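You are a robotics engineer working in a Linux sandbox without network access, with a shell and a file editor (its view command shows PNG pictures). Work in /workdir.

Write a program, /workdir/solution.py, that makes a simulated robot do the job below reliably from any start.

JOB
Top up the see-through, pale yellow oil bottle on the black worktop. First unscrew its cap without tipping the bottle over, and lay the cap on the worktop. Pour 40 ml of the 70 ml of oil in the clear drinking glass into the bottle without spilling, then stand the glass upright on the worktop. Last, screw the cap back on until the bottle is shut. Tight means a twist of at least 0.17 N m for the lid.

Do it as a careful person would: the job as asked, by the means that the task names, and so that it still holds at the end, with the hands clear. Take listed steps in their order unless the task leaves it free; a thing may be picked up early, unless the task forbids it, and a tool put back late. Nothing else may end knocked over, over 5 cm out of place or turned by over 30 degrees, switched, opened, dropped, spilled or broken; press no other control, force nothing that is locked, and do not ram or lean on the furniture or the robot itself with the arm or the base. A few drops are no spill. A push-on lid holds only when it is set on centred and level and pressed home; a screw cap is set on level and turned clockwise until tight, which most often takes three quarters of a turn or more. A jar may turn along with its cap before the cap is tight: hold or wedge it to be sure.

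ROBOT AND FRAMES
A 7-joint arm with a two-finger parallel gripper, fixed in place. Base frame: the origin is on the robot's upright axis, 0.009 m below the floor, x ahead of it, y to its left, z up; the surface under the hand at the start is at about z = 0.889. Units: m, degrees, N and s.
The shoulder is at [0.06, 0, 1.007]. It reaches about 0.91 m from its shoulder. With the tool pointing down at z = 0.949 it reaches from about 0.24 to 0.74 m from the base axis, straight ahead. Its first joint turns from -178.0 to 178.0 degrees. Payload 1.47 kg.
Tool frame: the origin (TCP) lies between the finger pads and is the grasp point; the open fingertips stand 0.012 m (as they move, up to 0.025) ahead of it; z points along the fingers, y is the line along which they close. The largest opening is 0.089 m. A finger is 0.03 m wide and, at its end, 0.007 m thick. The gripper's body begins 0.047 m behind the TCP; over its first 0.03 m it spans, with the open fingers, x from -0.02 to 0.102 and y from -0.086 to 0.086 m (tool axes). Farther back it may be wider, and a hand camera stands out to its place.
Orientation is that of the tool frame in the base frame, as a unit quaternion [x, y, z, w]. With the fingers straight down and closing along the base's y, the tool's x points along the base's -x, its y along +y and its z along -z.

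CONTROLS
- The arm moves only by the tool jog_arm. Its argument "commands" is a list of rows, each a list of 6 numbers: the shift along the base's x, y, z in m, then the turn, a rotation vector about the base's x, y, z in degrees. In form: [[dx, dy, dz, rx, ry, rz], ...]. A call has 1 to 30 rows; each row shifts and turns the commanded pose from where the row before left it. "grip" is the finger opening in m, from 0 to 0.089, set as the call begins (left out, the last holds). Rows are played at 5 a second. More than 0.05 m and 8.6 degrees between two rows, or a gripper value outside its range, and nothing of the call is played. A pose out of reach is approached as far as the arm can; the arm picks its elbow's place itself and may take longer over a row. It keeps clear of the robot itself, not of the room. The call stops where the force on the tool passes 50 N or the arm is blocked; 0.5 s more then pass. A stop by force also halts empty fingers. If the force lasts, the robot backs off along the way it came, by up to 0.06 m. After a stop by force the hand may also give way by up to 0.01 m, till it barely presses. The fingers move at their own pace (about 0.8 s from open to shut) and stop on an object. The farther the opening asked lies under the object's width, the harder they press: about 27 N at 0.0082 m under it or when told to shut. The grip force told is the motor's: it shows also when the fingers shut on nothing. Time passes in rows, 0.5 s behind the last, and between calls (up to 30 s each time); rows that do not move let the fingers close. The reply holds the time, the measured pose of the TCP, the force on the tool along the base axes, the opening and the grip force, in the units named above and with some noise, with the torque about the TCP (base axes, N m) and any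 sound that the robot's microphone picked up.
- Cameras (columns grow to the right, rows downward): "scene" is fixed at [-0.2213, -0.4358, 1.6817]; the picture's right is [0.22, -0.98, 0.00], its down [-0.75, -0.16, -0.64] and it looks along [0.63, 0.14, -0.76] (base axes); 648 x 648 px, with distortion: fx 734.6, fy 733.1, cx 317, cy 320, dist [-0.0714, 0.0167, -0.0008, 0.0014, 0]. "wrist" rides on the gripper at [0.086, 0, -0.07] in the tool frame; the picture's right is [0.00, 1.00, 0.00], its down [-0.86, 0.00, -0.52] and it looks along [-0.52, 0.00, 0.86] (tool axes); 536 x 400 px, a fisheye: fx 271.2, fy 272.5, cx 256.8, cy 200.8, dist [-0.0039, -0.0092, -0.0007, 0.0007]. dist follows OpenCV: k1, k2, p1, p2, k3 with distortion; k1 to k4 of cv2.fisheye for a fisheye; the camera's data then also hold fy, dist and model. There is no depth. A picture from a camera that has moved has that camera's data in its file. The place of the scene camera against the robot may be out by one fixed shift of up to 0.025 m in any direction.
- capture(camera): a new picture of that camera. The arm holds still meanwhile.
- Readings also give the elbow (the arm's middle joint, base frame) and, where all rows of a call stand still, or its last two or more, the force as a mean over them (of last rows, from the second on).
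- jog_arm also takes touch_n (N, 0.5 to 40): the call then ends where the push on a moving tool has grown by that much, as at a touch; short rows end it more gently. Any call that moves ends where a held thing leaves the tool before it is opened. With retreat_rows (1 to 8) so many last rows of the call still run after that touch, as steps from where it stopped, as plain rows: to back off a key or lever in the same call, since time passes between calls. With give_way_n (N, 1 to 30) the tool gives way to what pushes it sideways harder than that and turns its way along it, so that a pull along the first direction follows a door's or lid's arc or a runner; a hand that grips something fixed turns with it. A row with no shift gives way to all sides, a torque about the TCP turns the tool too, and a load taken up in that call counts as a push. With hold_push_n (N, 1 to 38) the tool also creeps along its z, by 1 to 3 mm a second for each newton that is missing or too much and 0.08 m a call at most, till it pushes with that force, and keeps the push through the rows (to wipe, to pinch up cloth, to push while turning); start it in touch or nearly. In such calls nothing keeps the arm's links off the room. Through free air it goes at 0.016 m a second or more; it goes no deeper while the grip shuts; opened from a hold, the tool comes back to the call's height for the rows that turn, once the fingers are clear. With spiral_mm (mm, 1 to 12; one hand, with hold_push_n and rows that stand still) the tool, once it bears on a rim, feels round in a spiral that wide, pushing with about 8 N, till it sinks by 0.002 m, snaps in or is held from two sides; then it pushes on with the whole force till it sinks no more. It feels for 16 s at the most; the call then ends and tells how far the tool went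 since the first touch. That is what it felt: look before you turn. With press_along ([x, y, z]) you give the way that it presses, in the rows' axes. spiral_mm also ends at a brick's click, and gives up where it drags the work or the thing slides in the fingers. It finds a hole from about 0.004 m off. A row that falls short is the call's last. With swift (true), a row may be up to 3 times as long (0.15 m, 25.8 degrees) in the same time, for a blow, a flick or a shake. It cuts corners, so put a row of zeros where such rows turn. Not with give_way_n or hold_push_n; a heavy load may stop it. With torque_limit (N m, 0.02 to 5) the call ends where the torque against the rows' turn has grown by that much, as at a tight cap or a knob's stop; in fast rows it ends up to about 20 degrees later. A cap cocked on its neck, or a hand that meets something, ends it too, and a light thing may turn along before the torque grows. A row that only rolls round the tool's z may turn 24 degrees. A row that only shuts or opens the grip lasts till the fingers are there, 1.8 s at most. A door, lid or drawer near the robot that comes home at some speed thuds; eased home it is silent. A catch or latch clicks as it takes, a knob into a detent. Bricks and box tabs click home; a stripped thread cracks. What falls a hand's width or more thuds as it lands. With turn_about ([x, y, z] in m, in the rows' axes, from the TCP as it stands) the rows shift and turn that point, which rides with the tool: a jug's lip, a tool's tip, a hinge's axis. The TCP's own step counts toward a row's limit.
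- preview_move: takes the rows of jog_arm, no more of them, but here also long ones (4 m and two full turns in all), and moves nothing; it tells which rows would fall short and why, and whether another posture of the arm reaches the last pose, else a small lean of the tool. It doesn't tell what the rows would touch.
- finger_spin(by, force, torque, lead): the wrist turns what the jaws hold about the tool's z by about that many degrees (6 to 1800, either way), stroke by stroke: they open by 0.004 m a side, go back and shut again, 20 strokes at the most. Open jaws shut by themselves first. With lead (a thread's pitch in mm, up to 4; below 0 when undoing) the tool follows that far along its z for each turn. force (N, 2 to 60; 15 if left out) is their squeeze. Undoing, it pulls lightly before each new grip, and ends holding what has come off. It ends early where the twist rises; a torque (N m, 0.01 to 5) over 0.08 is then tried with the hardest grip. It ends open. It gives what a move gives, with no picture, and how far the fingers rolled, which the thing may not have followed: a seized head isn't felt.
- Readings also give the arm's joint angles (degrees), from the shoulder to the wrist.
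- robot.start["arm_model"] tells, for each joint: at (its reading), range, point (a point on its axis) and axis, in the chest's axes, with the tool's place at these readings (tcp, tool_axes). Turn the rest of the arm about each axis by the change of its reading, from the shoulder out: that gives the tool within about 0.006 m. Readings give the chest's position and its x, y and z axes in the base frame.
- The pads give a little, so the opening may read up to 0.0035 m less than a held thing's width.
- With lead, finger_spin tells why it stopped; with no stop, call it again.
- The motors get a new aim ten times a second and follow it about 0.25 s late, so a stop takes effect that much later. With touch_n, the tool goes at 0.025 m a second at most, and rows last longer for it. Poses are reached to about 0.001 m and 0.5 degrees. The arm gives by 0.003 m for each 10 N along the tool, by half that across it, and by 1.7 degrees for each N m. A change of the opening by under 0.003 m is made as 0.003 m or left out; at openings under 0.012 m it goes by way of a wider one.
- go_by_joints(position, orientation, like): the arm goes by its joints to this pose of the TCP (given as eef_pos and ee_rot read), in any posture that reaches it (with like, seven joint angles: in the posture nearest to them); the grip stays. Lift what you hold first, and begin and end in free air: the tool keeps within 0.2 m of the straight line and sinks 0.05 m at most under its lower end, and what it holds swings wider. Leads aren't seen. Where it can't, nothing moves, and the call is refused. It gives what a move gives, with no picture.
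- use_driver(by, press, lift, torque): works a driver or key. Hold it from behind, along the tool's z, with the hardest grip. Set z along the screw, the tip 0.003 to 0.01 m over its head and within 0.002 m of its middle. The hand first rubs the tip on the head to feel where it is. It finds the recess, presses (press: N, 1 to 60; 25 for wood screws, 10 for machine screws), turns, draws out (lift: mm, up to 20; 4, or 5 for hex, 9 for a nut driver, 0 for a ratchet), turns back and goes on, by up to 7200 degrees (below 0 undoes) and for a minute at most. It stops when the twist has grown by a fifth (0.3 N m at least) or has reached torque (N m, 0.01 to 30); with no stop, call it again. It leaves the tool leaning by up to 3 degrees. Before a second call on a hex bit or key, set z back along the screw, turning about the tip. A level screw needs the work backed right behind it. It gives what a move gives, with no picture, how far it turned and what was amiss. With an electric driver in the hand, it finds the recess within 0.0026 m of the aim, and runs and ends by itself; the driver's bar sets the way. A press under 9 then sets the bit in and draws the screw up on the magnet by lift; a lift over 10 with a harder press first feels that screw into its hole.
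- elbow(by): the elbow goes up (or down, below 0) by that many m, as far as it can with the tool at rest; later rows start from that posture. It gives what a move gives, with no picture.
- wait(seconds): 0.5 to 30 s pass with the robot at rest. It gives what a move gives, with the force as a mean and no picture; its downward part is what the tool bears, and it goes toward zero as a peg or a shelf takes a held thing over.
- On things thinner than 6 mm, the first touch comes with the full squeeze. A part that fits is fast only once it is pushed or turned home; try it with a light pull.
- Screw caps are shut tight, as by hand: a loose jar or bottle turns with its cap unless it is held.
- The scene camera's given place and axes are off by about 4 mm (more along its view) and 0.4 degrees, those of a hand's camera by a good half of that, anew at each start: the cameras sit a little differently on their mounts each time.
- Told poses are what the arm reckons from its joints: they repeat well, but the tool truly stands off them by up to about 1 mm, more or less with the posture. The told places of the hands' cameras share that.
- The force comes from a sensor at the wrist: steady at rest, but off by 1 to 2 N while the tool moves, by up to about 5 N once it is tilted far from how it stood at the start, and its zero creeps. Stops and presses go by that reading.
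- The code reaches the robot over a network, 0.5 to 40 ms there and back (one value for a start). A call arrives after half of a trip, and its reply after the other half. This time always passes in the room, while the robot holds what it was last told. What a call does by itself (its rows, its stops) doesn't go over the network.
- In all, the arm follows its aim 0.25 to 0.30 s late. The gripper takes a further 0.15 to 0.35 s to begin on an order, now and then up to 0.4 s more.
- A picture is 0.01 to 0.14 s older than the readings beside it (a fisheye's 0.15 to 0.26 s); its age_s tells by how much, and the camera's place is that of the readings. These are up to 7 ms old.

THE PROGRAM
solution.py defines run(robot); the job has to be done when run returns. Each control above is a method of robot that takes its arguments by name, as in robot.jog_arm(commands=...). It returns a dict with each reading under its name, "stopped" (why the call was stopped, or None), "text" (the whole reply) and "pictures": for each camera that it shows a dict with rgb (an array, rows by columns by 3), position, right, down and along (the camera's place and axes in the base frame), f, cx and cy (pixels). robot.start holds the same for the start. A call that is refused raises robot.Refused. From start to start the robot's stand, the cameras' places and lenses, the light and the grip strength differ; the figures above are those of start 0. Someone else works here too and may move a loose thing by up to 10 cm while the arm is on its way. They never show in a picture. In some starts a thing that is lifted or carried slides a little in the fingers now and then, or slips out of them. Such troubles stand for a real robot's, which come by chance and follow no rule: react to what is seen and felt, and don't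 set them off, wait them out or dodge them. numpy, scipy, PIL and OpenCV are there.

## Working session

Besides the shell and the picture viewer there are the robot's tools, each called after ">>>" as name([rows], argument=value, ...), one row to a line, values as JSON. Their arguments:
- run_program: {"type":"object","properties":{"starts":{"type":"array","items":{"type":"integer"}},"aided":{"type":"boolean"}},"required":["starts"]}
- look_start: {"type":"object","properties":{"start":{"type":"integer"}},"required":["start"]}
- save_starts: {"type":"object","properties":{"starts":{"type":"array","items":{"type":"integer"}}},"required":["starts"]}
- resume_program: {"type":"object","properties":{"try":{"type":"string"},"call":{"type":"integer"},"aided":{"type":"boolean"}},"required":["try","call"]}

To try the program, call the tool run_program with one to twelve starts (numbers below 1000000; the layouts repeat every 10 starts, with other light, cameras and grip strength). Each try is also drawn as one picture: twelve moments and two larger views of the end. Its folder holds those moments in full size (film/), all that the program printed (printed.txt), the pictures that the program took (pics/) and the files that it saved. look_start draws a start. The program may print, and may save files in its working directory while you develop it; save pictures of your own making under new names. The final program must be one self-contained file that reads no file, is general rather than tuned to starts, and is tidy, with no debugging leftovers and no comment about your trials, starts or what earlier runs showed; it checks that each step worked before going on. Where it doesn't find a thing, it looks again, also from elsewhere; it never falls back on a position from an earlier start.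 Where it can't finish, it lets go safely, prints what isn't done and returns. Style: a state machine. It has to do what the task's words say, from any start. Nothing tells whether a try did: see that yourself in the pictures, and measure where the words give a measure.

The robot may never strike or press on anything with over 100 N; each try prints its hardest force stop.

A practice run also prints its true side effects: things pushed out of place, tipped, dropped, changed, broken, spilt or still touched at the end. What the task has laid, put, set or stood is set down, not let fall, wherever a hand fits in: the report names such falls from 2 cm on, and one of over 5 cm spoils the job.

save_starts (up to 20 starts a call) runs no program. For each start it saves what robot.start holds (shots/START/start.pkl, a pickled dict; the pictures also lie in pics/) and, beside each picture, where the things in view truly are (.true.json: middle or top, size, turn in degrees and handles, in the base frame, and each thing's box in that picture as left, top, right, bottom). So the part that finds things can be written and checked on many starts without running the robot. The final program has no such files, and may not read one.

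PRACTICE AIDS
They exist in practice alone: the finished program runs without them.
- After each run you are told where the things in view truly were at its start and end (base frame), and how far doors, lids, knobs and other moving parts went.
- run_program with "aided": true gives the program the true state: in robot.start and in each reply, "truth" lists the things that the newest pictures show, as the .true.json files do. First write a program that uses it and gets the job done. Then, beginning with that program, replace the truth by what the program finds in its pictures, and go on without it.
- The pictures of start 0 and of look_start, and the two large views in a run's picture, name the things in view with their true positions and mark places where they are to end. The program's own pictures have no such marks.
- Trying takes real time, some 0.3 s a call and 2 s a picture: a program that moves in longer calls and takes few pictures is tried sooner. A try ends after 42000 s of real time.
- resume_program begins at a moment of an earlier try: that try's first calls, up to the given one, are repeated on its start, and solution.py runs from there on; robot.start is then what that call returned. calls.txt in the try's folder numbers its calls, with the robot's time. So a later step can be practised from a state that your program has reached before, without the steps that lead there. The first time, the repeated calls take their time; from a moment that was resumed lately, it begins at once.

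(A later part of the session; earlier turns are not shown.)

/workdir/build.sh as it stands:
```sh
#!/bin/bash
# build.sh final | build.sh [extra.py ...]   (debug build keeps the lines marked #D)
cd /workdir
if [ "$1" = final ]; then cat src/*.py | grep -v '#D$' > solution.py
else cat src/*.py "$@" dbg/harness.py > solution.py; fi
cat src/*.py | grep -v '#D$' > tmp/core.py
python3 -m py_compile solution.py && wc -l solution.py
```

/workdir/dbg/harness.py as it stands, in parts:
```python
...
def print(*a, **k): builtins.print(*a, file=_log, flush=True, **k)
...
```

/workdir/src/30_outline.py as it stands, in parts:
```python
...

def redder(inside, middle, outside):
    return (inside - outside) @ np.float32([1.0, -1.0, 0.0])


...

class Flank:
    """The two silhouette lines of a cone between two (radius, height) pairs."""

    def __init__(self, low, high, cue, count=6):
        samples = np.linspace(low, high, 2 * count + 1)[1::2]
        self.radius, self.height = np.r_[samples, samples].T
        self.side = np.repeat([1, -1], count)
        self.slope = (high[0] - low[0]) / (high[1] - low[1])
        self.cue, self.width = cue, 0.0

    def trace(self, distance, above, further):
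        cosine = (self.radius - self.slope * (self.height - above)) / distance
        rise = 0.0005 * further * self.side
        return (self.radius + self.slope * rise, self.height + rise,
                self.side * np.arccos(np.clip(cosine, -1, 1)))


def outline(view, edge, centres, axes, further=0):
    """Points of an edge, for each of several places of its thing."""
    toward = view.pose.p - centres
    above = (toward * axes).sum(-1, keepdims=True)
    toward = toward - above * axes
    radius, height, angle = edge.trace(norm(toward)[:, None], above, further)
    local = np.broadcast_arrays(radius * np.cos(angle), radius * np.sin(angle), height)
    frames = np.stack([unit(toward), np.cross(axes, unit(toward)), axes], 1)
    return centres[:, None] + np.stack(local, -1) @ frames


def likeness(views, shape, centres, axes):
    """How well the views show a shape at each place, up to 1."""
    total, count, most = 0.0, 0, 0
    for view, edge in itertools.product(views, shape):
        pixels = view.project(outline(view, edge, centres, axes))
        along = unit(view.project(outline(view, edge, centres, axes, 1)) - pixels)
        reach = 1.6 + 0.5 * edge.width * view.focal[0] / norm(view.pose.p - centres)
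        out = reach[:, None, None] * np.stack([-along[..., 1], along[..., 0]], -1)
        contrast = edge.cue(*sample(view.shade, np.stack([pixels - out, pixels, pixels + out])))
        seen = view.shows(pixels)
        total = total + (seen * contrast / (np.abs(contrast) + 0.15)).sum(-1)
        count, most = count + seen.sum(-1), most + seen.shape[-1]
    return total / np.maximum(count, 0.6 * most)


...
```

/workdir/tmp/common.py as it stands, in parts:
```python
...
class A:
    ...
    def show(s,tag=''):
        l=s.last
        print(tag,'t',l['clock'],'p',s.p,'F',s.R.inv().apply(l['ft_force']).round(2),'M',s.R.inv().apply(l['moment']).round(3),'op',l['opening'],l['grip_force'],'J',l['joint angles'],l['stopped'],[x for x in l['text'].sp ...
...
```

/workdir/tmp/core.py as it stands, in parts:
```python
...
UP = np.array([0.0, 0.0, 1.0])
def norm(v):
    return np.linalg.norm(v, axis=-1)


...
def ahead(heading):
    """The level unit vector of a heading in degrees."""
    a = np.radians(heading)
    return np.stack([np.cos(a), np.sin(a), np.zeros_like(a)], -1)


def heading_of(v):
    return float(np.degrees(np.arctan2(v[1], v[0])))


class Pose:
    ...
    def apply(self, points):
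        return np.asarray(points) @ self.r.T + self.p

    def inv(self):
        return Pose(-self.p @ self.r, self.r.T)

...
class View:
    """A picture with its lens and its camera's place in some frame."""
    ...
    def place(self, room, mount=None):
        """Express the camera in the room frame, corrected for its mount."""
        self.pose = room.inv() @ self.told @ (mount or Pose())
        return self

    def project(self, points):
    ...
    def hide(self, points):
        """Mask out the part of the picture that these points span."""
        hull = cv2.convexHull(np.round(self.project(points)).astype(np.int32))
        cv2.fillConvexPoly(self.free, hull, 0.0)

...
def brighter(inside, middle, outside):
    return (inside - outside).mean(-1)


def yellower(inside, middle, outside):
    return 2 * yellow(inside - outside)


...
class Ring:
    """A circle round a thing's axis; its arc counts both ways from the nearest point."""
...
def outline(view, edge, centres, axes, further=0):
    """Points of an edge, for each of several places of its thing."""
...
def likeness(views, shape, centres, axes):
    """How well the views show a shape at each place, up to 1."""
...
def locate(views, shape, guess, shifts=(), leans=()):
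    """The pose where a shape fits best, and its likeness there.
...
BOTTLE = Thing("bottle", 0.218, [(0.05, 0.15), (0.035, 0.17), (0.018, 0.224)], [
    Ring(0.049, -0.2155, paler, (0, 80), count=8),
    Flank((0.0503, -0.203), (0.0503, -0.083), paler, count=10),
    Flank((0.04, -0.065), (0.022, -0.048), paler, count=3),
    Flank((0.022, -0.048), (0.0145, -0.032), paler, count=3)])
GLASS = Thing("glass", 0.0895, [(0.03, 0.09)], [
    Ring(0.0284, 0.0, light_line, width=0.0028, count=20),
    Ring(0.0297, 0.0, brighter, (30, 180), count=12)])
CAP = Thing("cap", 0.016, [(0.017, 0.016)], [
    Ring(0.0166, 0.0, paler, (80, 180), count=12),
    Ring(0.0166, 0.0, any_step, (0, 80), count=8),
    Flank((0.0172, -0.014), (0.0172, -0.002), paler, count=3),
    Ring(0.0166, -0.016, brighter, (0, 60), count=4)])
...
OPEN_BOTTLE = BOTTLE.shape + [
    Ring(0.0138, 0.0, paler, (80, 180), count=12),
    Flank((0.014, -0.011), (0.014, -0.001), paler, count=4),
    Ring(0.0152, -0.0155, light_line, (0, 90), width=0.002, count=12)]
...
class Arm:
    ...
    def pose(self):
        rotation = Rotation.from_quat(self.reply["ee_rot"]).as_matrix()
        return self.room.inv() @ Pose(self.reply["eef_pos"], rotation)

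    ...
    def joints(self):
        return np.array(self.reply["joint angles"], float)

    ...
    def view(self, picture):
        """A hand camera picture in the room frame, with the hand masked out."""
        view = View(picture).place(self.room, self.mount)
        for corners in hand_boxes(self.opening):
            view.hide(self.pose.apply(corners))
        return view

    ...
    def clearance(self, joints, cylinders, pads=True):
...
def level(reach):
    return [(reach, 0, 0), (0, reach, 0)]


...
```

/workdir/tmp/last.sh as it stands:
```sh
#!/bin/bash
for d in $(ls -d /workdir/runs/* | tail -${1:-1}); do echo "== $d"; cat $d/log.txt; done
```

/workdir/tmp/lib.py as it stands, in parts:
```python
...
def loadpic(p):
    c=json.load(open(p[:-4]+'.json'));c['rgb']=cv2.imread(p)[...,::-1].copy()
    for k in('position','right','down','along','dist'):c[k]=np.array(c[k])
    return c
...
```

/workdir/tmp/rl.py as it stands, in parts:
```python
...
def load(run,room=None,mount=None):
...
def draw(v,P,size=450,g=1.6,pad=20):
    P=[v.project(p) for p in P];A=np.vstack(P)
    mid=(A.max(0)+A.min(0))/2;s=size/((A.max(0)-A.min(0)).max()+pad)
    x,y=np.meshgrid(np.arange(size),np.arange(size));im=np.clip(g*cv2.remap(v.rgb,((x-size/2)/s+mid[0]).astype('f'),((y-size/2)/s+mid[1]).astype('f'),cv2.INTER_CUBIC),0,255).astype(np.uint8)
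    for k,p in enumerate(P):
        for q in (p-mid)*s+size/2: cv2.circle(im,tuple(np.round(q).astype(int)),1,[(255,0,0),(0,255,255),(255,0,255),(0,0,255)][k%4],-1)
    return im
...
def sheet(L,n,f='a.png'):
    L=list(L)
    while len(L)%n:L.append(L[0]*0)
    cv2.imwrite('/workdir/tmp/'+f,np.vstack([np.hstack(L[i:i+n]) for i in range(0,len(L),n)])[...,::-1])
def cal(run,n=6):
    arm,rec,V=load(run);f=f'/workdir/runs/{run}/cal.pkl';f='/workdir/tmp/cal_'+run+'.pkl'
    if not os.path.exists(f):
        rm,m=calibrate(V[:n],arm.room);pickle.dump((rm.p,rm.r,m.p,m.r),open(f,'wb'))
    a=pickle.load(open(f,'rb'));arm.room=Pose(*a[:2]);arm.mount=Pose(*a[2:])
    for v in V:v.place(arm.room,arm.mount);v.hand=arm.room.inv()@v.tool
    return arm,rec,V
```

```bash
cd /workdir && tmp/last.sh 1
```

```text
== /workdir/runs/014_start1
[survey] call 0 t 0.0
   mount [-1.1  0.4 -0.6] room [0.3156 0.2413 0.871 ] -3.0 err [ 0.0161  0.0049  0.001   0.      0.     -0.0075]
   22 seen bottle [316.1 -98.  218. ] s0.67 err [-0.9 -1.2  1. ] tilt 0.0/0 yaw -3.0
   22 seen glass [ 156.5 -322.6   89.5] s0.73 err [ 0.  -1.   0.7] tilt 0.0/0 yaw -3.0
   22 seen cap [316.7 -96.8 220.1] s0.56 err [-0.3  0.1 -1. ] tilt 0.0/0 yaw -3.0 rel 0.0
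   22 seen cap [ 113.1 -106.8   16. ] s0.46 err [-203.8   -9.9 -205. ] tilt 0.0/0 yaw -3.0 rel 0.0
   22 seen crock [137.8 -81.4  86.5] s0.61 err [ 1.2 -4.2 -1.5] tilt 0.0/0 yaw -3.0
[loosen] call 22 t 27.0
   25 seen cap [316.7 -97.6 220.1] s0.68 err [-0.2 -0.7 -1. ] tilt 0.0/0 yaw -3.0 rel 0.0
   28 seen cap [317.1 -97.3 219.6] s0.67 err [ 0.2 -0.5 -1.4] tilt 0.0/0 yaw -3.0 rel 0.0
   39 turn [-0.0018 -0.0003 -0.0253] p [ 309.2 -104.7  221.8] F [-0.6  1.9 37.5] Mz -0.15 op 0.0331 J [ 97. -57. -74. 138.  30. -13. -84.]
   44 turn [-0.0026  0.0013 -0.0248] p [ 311.4 -106.4  221.8] F [ 0.9  2.4 37.8] Mz -0.09 op 0.0331 J [ 96. -58. -79. 129.  25.  12. -87.]
   46 turn [-0.0023  0.0019 -0.024 ] p [ 314.2 -107.6  221.9] F [-0.1  0.3 37.3] Mz -0.11 op 0.0331 J [101. -58. -86. 115.  22.  37. -89.]
   49 turn [-0.0024  0.002  -0.0228] p [ 316.8 -107.7  222.1] F [ 0.4  0.2 35.1] Mz -0.17 op 0.0331 J [111. -61. -92. 100.  16.  57. -90.]
   twist 0.06045518789269791 push 36.0 turned 0.0
[loosen] call 56 t 85.4
   58 seen cap [317.3 -96.5 219.6] s0.59 err [ 0.4  0.4 -1.4] tilt 0.0/0 yaw 57.0 rel 59.0
   61 seen cap [317.5 -97.  220.1] s0.58 err [ 0.5 -0.1 -0.9] tilt 0.0/0 yaw 57.0 rel 59.0
   71 turn [-0.0012 -0.0003 -0.0149] p [ 312.2 -106.1  222. ] F [-0.5  3.3 23.3] Mz -0.03 op 0.0331 J [ 96. -56. -79. 127.  27.  15. -88.]
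   77 turn [-0.0018  0.0019 -0.0139] p [ 317.1 -107.5  222.2] F [-0.9 -0.3 21.1] Mz -0.06 op 0.0331 J [111. -61. -92.  99.  16.  58. -89.]
   twist 0.0018342275133937727 push 22.0 turned 60.0
[loosen] call 84 t 123.3
   86 seen cap [317.5 -96.9 220.1] s0.61 err [ 0.5 -0.  -1.9] tilt 0.0/0 yaw 117.0 rel 119.0
   89 seen cap [317.8 -97.9 221.2] s0.59 err [ 0.8 -1.  -0.8] tilt 0.0/0 yaw 117.0 rel 119.0
   100 turn [-0.0019  0.0001 -0.0151] p [ 312.3 -107.3  223.5] F [ 0.9  3.  24.4] Mz -0.01 op 0.0331 J [ 95. -55. -79. 127.  28.  16. -88.]
   106 turn [-0.0023  0.0018 -0.0138] p [ 317.1 -108.4  223.7] F [ 1.6  1.2 21.2] Mz -0.13 op 0.0331 J [111. -60. -92.  99.  17.  58. -89.]
   twist 0.04124842306565302 push 22.0 turned 120.0
[loosen] call 113 t 162.7
   115 seen cap [318.  -97.2 221.2] s0.62 err [ 1.1 -0.4 -1.8] tilt 0.0/0 yaw 177.0 rel 178.0
   118 seen cap [318.  -97.9 221.9] s0.61 err [ 1.  -1.1 -1.1] tilt 0.0/0 yaw 177.0 rel 178.0
   128 turn [-0.0013  0.0001 -0.0153] p [ 312.8 -106.8  223.6] F [-0.5  3.6 24.6] Mz -0.02 op 0.0331 J [ 96. -55. -79. 127.  28.  16. -88.]
   134 turn [-0.0021  0.0021 -0.0142] p [ 317.3 -107.8  224. ] F [-1.3 -0.4 23.1] Mz -0.12 op 0.0331 J [111. -60. -92.  98.  16.  59. -89.]
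   twist 0.08046319215481199 push 22.0 turned 180.0
[loosen] call 141 t 200.2
   143 seen cap [317.9 -97.5 221.9] s0.60 err [ 1.  -0.6 -1.1] tilt 0.0/0 yaw -123.0 rel 238.0
   146 seen cap [317.8 -98.1 222.5] s0.62 err [ 0.9 -1.2 -0.5] tilt 0.0/0 yaw -123.0 rel 238.0
   157 turn [-0.0017  0.0008 -0.0156] p [ 312.6 -107.1  223.9] F [ 0.4  2.9 24.4] Mz -0.05 op 0.0331 J [ 95. -55. -79. 127.  29.  16. -89.]
   163 turn [-0.0028  0.0025 -0.0144] p [ 317.3 -108.1  224. ] F [ 1.   1.7 21.1] Mz -0.08 op 0.0331 J [111. -60. -92.  98.  17.  59. -90.]
   twist 0.0393560694485181 push 22.0 turned 240.0
[loosen] call 170 t 239.3
   172 seen cap [318.1 -97.6 222.5] s0.63 err [ 1.2 -0.7 -1.5] tilt 0.0/0 yaw -64.0 rel 297.0
   175 seen cap [318.1 -97.7 222.6] s0.61 err [ 1.2 -0.8 -1.4] tilt 0.0/0 yaw -64.0 rel 297.0
   185 turn [-0.0013 -0.     -0.016 ] p [ 312.7 -106.   224.2] F [-0.6  3.6 23.7] Mz -0.03 op 0.0331 J [ 95. -55. -79. 127.  28.  16. -88.]
   191 turn [-0.0024  0.0025 -0.0144] p [ 317.5 -107.1  223.9] F [ 1.   1.6 20.5] Mz -0.09 op 0.0331 J [112. -59. -93.  98.  18.  59. -89.]
   twist 0.025915192730486897 push 22.0 turned 300.0
[lift_cap] call 198 t 276.8
   200 seen cap [318.2 -97.6 222.6] s0.62 err [ 1.2 -0.7 -1.4] tilt 0.0/0 yaw -4.0 rel 356.0
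   203 seen cap [318.2 -97.3 221.7] s0.61 err [ 1.3 -0.4 -2.3] tilt 0.0/0 yaw -4.0 rel 356.0
   210 held cap [ 0.4  1.1 11.5] s0.62 err [ 1.8  0.5 -2.6] tilt 0.0/0 yaw -5.0 rel 355.0
   213 lift 0.265 p [ 314.2 -107.4  227.2] F [ 0.   0.3 -0.3] Mz 0.05 op 0.0331 J [ 95. -53. -78. 127.  29.  16. -86.]
   216 lift 0.335 p [ 314.  -107.2  233.4] F [-0.2  0.  -0.3] Mz 0.0 op 0.0331 J [ 94. -52. -78. 126.  29.  16. -86.]
   219 lift 0.37 p [ 314.3 -107.3  248.9] F [-0.2  0.1 -0.4] Mz -0.01 op 0.0331 J [ 94. -51. -76. 125.  29.  18. -84.]
[lay_cap] call 219 t 298.1
   221 held cap [ 0.9  1.  11.5] s0.60 err [ 1.8 -0.2 -2.2] tilt 0.0/0 yaw -5.0 rel 355.0
   224 held cap [2.9 0.9 9.5] s0.79 err [ 1.2 -1.3 -0.2] tilt 7.0/7 yaw 10.0 rel 10.0
   landed [ 0.3186 -0.2289  0.0215] [0.2525 0.9145 1.2   ]
   230 seen cap [ 317.6 -235.1   16. ] s0.87 err [ 0.5 -1.   1. ] tilt 0.0/0 yaw 13.0 rel 13.0
[take_glass] call 231 t 314.2
   234 seen glass [ 156.7 -323.4   89.5] s0.72 err [ 0.2 -1.8  0.7] tilt 0.0/0 yaw -3.0
   237 seen glass [ 157.4 -323.    89.5] s0.66 err [ 0.9 -1.5  0.7] tilt 0.0/0 yaw -3.0
   241 held glass [ 45.    0.8 -14.6] s0.68 err [ 1.1 -1.3  0.1] tilt 0.0/0 yaw -2.0
   oil 70.17142807735196
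   244 held glass [ 45.3   0.7 -14.8] s0.66 err [ 0.5 -1.3 -0.2] tilt 0.1/0 yaw -2.0
[pour] call 244 t 329.8
   247 held glass [ 45.3   0.8 -14.8] s0.25 err [ 0.6 -1.2  0.4] tilt 0.2/0 yaw -23.0
pour: the glass does not sit well in the fingers
calls 247 clock None cpu 11
```

```bash
cd /workdir/tmp && cat >> rl.py <<'E'
def job(run):
    a=pickle.load(open(f'/workdir/runs/{run}/cal.pkl','rb'));arm,rec,V=load(run,Pose(*a[:2]),Pose(*a[2:]))
    for v in V: v.hand=arm.room.inv()@v.tool;v.seen=rec[v.n].get('seen',[])
    return arm,rec,{v.n:v for v in V}
def true_top(arm,v,name,h):
    return arm.room.inv().apply(v.truth[name]['centre'])+h/2*UP
E
cat > m17.py <<'E'
from rl import *
arm,rec,V=job('014_start1')
for r in rec[:30]+rec[219:]:
    if r['call'] in('jog_arm','go_by_joints'): arm.reply=r;print(r['n'],arm.pose.p.round(2),round(heading_of(arm.pose.r[:,2])),arm.joints.round(),arm.room.inv().apply(r['elbow']).round(2),round(arm.clearance(arm.joints,[]),3))
L=[np.clip(1.4*V[k].rgb,0,255).astype(np.uint8) for k in(210,221,224,230,244,247)]
sheet(L,3)
E
python3 m17.py
```

```text
4 [ 0.02 -0.3   0.42] -177 [-106.  -41.   35.   79.   31.  133.  124.] [-0.18 -0.1   0.39] 0.062
7 [ 0.08 -0.31  0.37] 40 [-37. -33.   4. 107.  25.  97. -65.] [-0.34 -0.19  0.41] 0.096
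8 [ 0.08 -0.31  0.37] 40 [-37. -33.   4. 107.  26.  97. -65.] [-0.34 -0.19  0.41] 0.096
11 [ 0.12 -0.34  0.3 ] 100 [ -24.   -4.  -10.   91.   28.  115. -124.] [-0.22 -0.28  0.43] 0.046
14 [ 0.13 -0.23  0.29] -20 [-32. -37.  25. 120.  10.  74.  14.] [-0.35 -0.17  0.4 ] 0.054
17 [ 0.1  -0.27  0.29] 25 [  3. -62. -16. 153.  19.  41. -42.] [-0.47 -0.29  0.32] 0.134
20 [ 0.18 -0.35  0.29] 70 [ 55. -42. -72. 109.  20.  76. -86.] [-0.3  -0.44  0.36] 0.065
23 [ 0.26 -0.13  0.25] 30 [ 86. -50. -56. 146.  49. -29. -81.] [-0.2  -0.46  0.35] 0.056
26 [ 0.31 -0.1   0.22] 30 [104. -50. -72. 139.  38. -34. -78.] [-0.13 -0.44  0.34] 0.048
29 [ 0.31 -0.1   0.22] 30 [104. -50. -72. 139.  38. -34. -78.] [-0.13 -0.44  0.34] 0.049
222 [ 0.31 -0.24  0.06] 75 [  97.  -63. -104.  111.   11.   47.  -99.] [-0.14 -0.51  0.26] 0.047
225 [ 0.32 -0.24  0.03] 75 [  98.  -65. -106.  111.   10.   46. -101.] [-0.14 -0.51  0.25] 0.02
226 [ 0.32 -0.24  0.02] 75 [  99.  -65. -107.  111.   10.   46. -102.] [-0.14 -0.51  0.24] 0.012
227 [ 0.31 -0.24  0.02] 75 [  99.  -65. -107.  111.   10.   46. -102.] [-0.14 -0.51  0.24] 0.012
231 [ 0.31 -0.25  0.08] 75 [  95.  -61. -102.  111.   12.   50.  -98.] [-0.15 -0.51  0.27] 0.074
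232 [ 0.14 -0.39  0.14] 75 [  56.  -58.  -89.  120.   11.   76. -101.] [-0.33 -0.49  0.29] 0.128
235 [ 0.16 -0.32  0.04] 75 [  63.  -62.  -99.  132.    8.   58. -107.] [-0.3  -0.51  0.27] 0.028
238 [ 0.16 -0.32  0.04] 75 [  63.  -62.  -99.  132.    8.   58. -107.] [-0.3  -0.51  0.27] 0.028
242 [ 0.16 -0.32  0.08] 75 [  60.  -60.  -93.  131.   10.   61. -104.] [-0.31 -0.51  0.28] 0.068
245 [ 0.23 -0.07  0.22] 54 [ 82. -48. -60. 145.  35.   2. -78.] [-0.22 -0.46  0.35] 0.027
```

View /workdir/tmp/a.png

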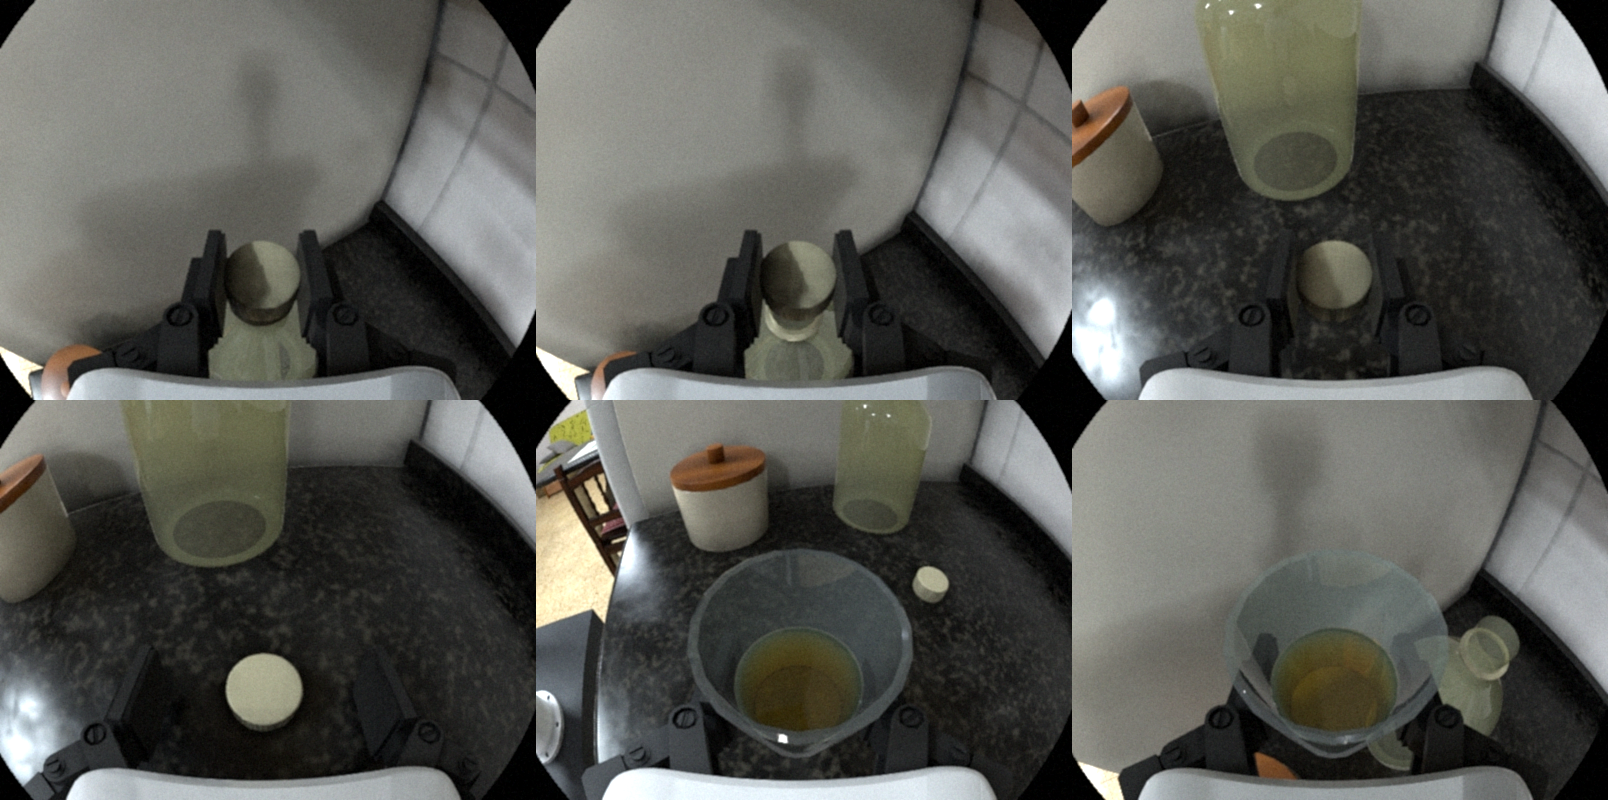

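```bash
cd /workdir/tmp && cat > m18.py <<'E'
from rl import *
arm,rec,V=job('014_start1')
P=lambda k,r='011':View(lib.loadpic(f'/workdir/runs/{r}_start1/pics/{k:03d}_wrist.png')).place(arm.room,arm.mount)
gl=lambda *s:np.maximum(brighter(*s),-1.5*yellower(*s))
gl2=lambda *s:np.abs(brighter(*s))-yellower(*s)
SH=[[Ring(.0284,0,light_line,(0,60),.0028,6),Ring(.0297,0,c,(30,180),count=24)] for c in(gl,gl2)]+[[Ring(.027,0,any_step,count=12),Ring(.0297,0,gl2,(30,180),count=24)],[Ring(.0297,0,gl2,(20,180),count=24)]]
v=P(140);g,s=locate([v],GLASS.shape,Pose([.157,-.323,.0895]),.006*np.eye(3));inc=v.pose.inv()@g
cases=[(V[k],Pose(*V[k].seen[0][1:3])) for k in(244,247)]+[(P(k),P(k).pose@inc) for k in(143,145,147,162,169,178)]
for v,g in cases:
    o=''
    for sh in SH:
        p,s=locate([v],sh,g,.01*np.eye(3));c=g.p+np.random.uniform(-.02,.02,(4000,3));c=c[norm(c-g.p)>.005]
        o+=f'{(1000*(p.p-g.p)@v.pose.r).round(1)} {s:.2f}/{likeness([v],sh,c,np.tile(g.r[:,2],(len(c),1))).max():.2f} | '
    print(o)
L=[]
for v,g in cases[1:]:
    rim=.031*ahead(np.arange(0,360,20.));v.hide(g.apply(np.r_[rim,rim-.09*UP]))
    p,s=locate([v],OPEN_BOTTLE,Pose([.316,-.097,.218]),level(.015));print(p.p,s)
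    L.append(draw(v,[outline(v,e,p.p[None],UP[None])[0] for e in OPEN_BOTTLE],430,1.5))
print(true_top(arm,V[247],'olive oil bottle',.218))
sheet(L,4)
E
python3 m18.py
```

```text
[ 0.2 -0.  -0.2] 0.77/0.48 | [ 0.2 -0.  -0.3] 0.80/0.56 | [ 0.2 -0.2  0.2] 0.72/0.55 | [ 0.2 -0.1 -0.3] 0.80/0.57 | 
[ 0.2  0.3 -0.5] 0.47/0.31 | [ 0.3  0.2 -0.4] 0.48/0.28 | [ 0.2 -0.1  0.1] 0.45/0.30 | [ 2.1 -0.1  3.7] 0.47/0.29 | 
[ 0.1  0.  -0.4] 0.53/0.19 | [ 0.1  0.1 -0.5] 0.55/0.24 | [ 0.1 -0.1 -0. ] 0.51/0.33 | [ 0.1  0.  -0.2] 0.58/0.31 | 
[ 0.1  0.  -0.5] 0.53/0.25 | [ 0.1  0.  -0.5] 0.57/0.24 | [ 0.  -0.1 -0. ] 0.53/0.36 | [ 0.1 -0.  -0.2] 0.60/0.36 | 
[ 0.2  0.  -0.5] 0.45/0.23 | [ 0.2  0.  -0.5] 0.51/0.27 | [ 0.2 -0.2  0.2] 0.56/0.36 | [ 0.   0.  -0.4] 0.63/0.35 | 
[ 0.2  0.  -0.6] 0.36/0.23 | [ 0.2  0.1 -0.6] 0.44/0.25 | [ 0.4 -0.2 -0.3] 0.53/0.35 | [ 0.2 -0.1 -0.5] 0.61/0.38 | 
[-0.2  0.  -0.2] 0.35/0.25 | [-0.1  0.  -0.3] 0.42/0.25 | [ 0.1 -0.1  0.2] 0.52/0.35 | [-0.  -0.  -0.1] 0.58/0.36 | 
[ 0.3  0.3 -1.1] 0.36/0.22 | [ 0.2  0.2 -0.7] 0.45/0.28 | [ 0.1 -0.2  0.1] 0.53/0.34 | [ 0.  -0.1 -0.2] 0.60/0.36 | 
[ 0.3182 -0.0991  0.218 ] 0.5285155352424172
[ 0.3166 -0.0995  0.218 ] 0.4867351137358567
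[ 0.3176 -0.0987  0.218 ] 0.3749726735628568
[ 0.3167 -0.0965  0.218 ] 0.32217810370705346
[ 0.3152 -0.0961  0.218 ] 0.2551739356097053
[ 0.3143 -0.0961  0.218 ] 0.2581931383181841
[ 0.3171 -0.0989  0.218 ] 0.22530484199523926
[ 0.318  -0.0978  0.217 ]
```

View /workdir/tmp/a.png

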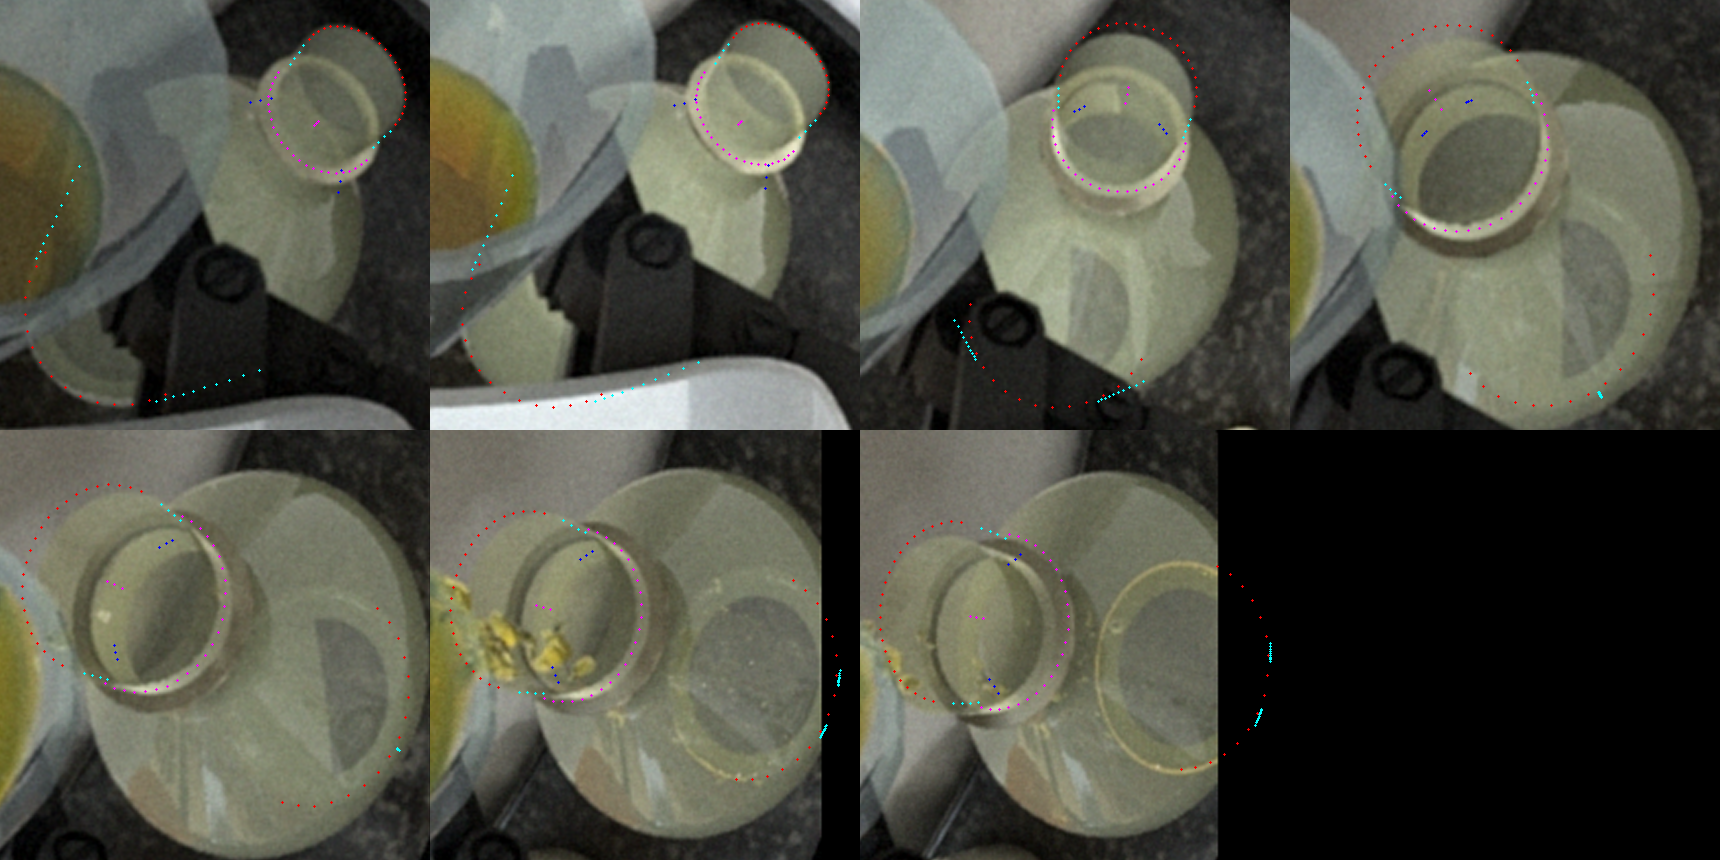

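```bash
cd /workdir && python3 - <<'E'
s=open('/workdir/src/30_outline.py').read()
s=s.replace('''class Flank:''','''class Belly(Ring):
    """The outline of a convex body from above, given (radius, height) pairs of its profile."""

    def __init__(self, profile, cue, count):
        super().__init__(*np.transpose(profile), cue, count=count)

    def trace(self, distance, above, further):
        foot = (distance * np.cos(self.angles))[..., None]
        widest = ((self.radius - foot) / (above[..., None] - self.height)).argmax(-1)
        return self.radius[widest], self.height[widest], self.angles + 0.02 * further


class Flank:''')
s=s.replace("self.side * np.arccos(np.clip(cosine, -1, 1)))","self.side * np.arccos(np.where(np.abs(cosine) < 0.95, cosine, np.nan)))")
s=s.replace('''    """Points of an edge, for each of several places of its thing."""''','''    """Pixels along an edge, for each of several places of its thing; (0, 0) where it is hidden."""''')
s=s.replace("    return centres[:, None] + np.stack(local, -1) @ frames","    return np.nan_to_num(view.project(centres[:, None] + np.stack(local, -1) @ frames))")
s=s.replace("view.project(outline(view, edge, centres, axes))","outline(view, edge, centres, axes)").replace("view.project(outline(view, edge, centres, axes, 1))","outline(view, edge, centres, axes, 1)")
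s=s.replace("0.6 * most","0.45 * most")
s=s.replace('''def redder(''','''def glassier(*samples):
    return np.abs(brighter(*samples)) - yellower(*samples)


def redder(''')
open('/workdir/src/30_outline.py','w').write(s)
s=open('/workdir/tmp/rl.py').read()
s=s.replace("P=[v.project(p) for p in P];","P=[v.project(p) if p.shape[-1]==3 else p[p[:,0]!=0] for p in P];")
s+='''def show(v,sh,p,size=430,g=1.5): return draw(v,[outline(v,e,p.p[None],p.r[None,:,2])[0] for e in sh],size,g)
A=lambda a,b,s=.1:np.arange(a,b,s)/1000
def scan(V,mk,c,rs,zs):
    S=np.array([likeness(V,[mk(r)],np.array([[c[0],c[1],z] for z in zs]),np.tile(UP,(len(zs),1))) for r in rs])
    i,j=np.unravel_index(S.argmax(),S.shape);return f'({1000*rs[i]:.1f},{1000*zs[j]:.1f} s{S.max():.2f})'
'''
open('/workdir/tmp/rl.py','w').write(s)
E
./build.sh; cd tmp; cat > m19.py <<'E'
from rl import *
for i in(0,11,12,14,15,17):
    arm,rec,V=cal(f'013_start{i}');c,s=locate(V[6:10],CAP.shape,Pose([.333,-.092,.2215]),.004*np.eye(3));c=c.p
    print(i,c,[scan(W,lambda r:Ring(r,0,paler,a),c,A(40,54),np.array([z+c[2]-.221])) for W,a,z in((V[7:10],(90,180),.142),(V[6:7],(90,120),.142),(V[6:7],(120,150),.146))])
arm,rec,V=job('014_start1')
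P=lambda k,r='011':View(lib.loadpic(f'/workdir/runs/{r}_start1/pics/{k:03d}_wrist.png')).place(arm.room,arm.mount)
B=[Belly([(.049,-.2155),(.0503,-.21),(.0503,-.079),(.0495,-.075),(.047,-.071),(.04,-.065),(.022,-.048)],paler,20),BOTTLE.shape[1]]
W=[P(k) for k in(94,145,147,162)]
p,s=locate(W,B,Pose([.316,-.097,.218]),level(.015));print(p.p,s)
for v in W:print(locate([v],B,p,level(.005))[0].p)
W+=[P(143)]
print('mouth',scan(W,lambda r:Ring(r,0,paler,(70,180)),p.p,A(12,17),A(212,222)),'flank',scan(W,lambda r:Flank((r,.208),(r,.215),paler),p.p,A(12,17),A(0,.1)),
 'line',scan(W,lambda r:Ring(r,0,light_line,(0,80),width=.002),p.p,A(13,18),A(198,208)),'inner',scan(W,lambda r:Ring(r,0,lambda *s:-brighter(*s),(0,80)),p.p,A(12,18),A(198,208)),'inner any',scan(W,lambda r:Ring(r,0,any_step),p.p,A(12,15),A(198,208)),
 'outer',scan(W,lambda r:Ring(r,0,any_step,(0,80)),p.p,A(15.5,19),A(195,203)))
sheet([show(v,B,p,350) for v in W],5)
E
python3 m19.py
```

```text
1311 solution.py
0 [ 0.3344 -0.0937  0.221 ] ['(48.4,142.0 s0.43)', '(47.9,142.0 s0.57)', '(46.2,146.0 s0.53)']
11 [ 0.3337 -0.0923  0.219 ] ['(48.5,140.0 s0.45)', '(48.2,140.0 s0.58)', '(46.8,144.0 s0.55)']
12 [ 0.3323 -0.0919  0.219 ] ['(48.8,140.0 s0.43)', '(48.5,140.0 s0.58)', '(46.7,144.0 s0.55)']
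14 [ 0.3333 -0.0912  0.2216] ['(48.6,142.6 s0.44)', '(48.6,142.6 s0.59)', '(46.5,146.6 s0.52)']
15 [ 0.3318 -0.0906  0.219 ] ['(48.8,140.0 s0.42)', '(48.7,140.0 s0.59)', '(47.2,144.0 s0.57)']
17 [ 0.3335 -0.0922  0.2195] ['(48.6,140.5 s0.41)', '(48.5,140.5 s0.60)', '(46.6,144.5 s0.56)']
[ 0.315  -0.0979  0.218 ] 0.44940626006765466
[ 0.3151 -0.0967  0.218 ]
[ 0.3162 -0.0956  0.218 ]
[ 0.3136 -0.0993  0.218 ]
[ 0.3148 -0.0982  0.218 ]
mouth (12.3,220.1 s0.44) flank (14.4,0.0 s0.40) line (13.4,202.0 s0.30) inner (12.1,202.7 s0.47) inner any (14.9,202.6 s0.47) outer (15.5,202.8 s0.48)
```

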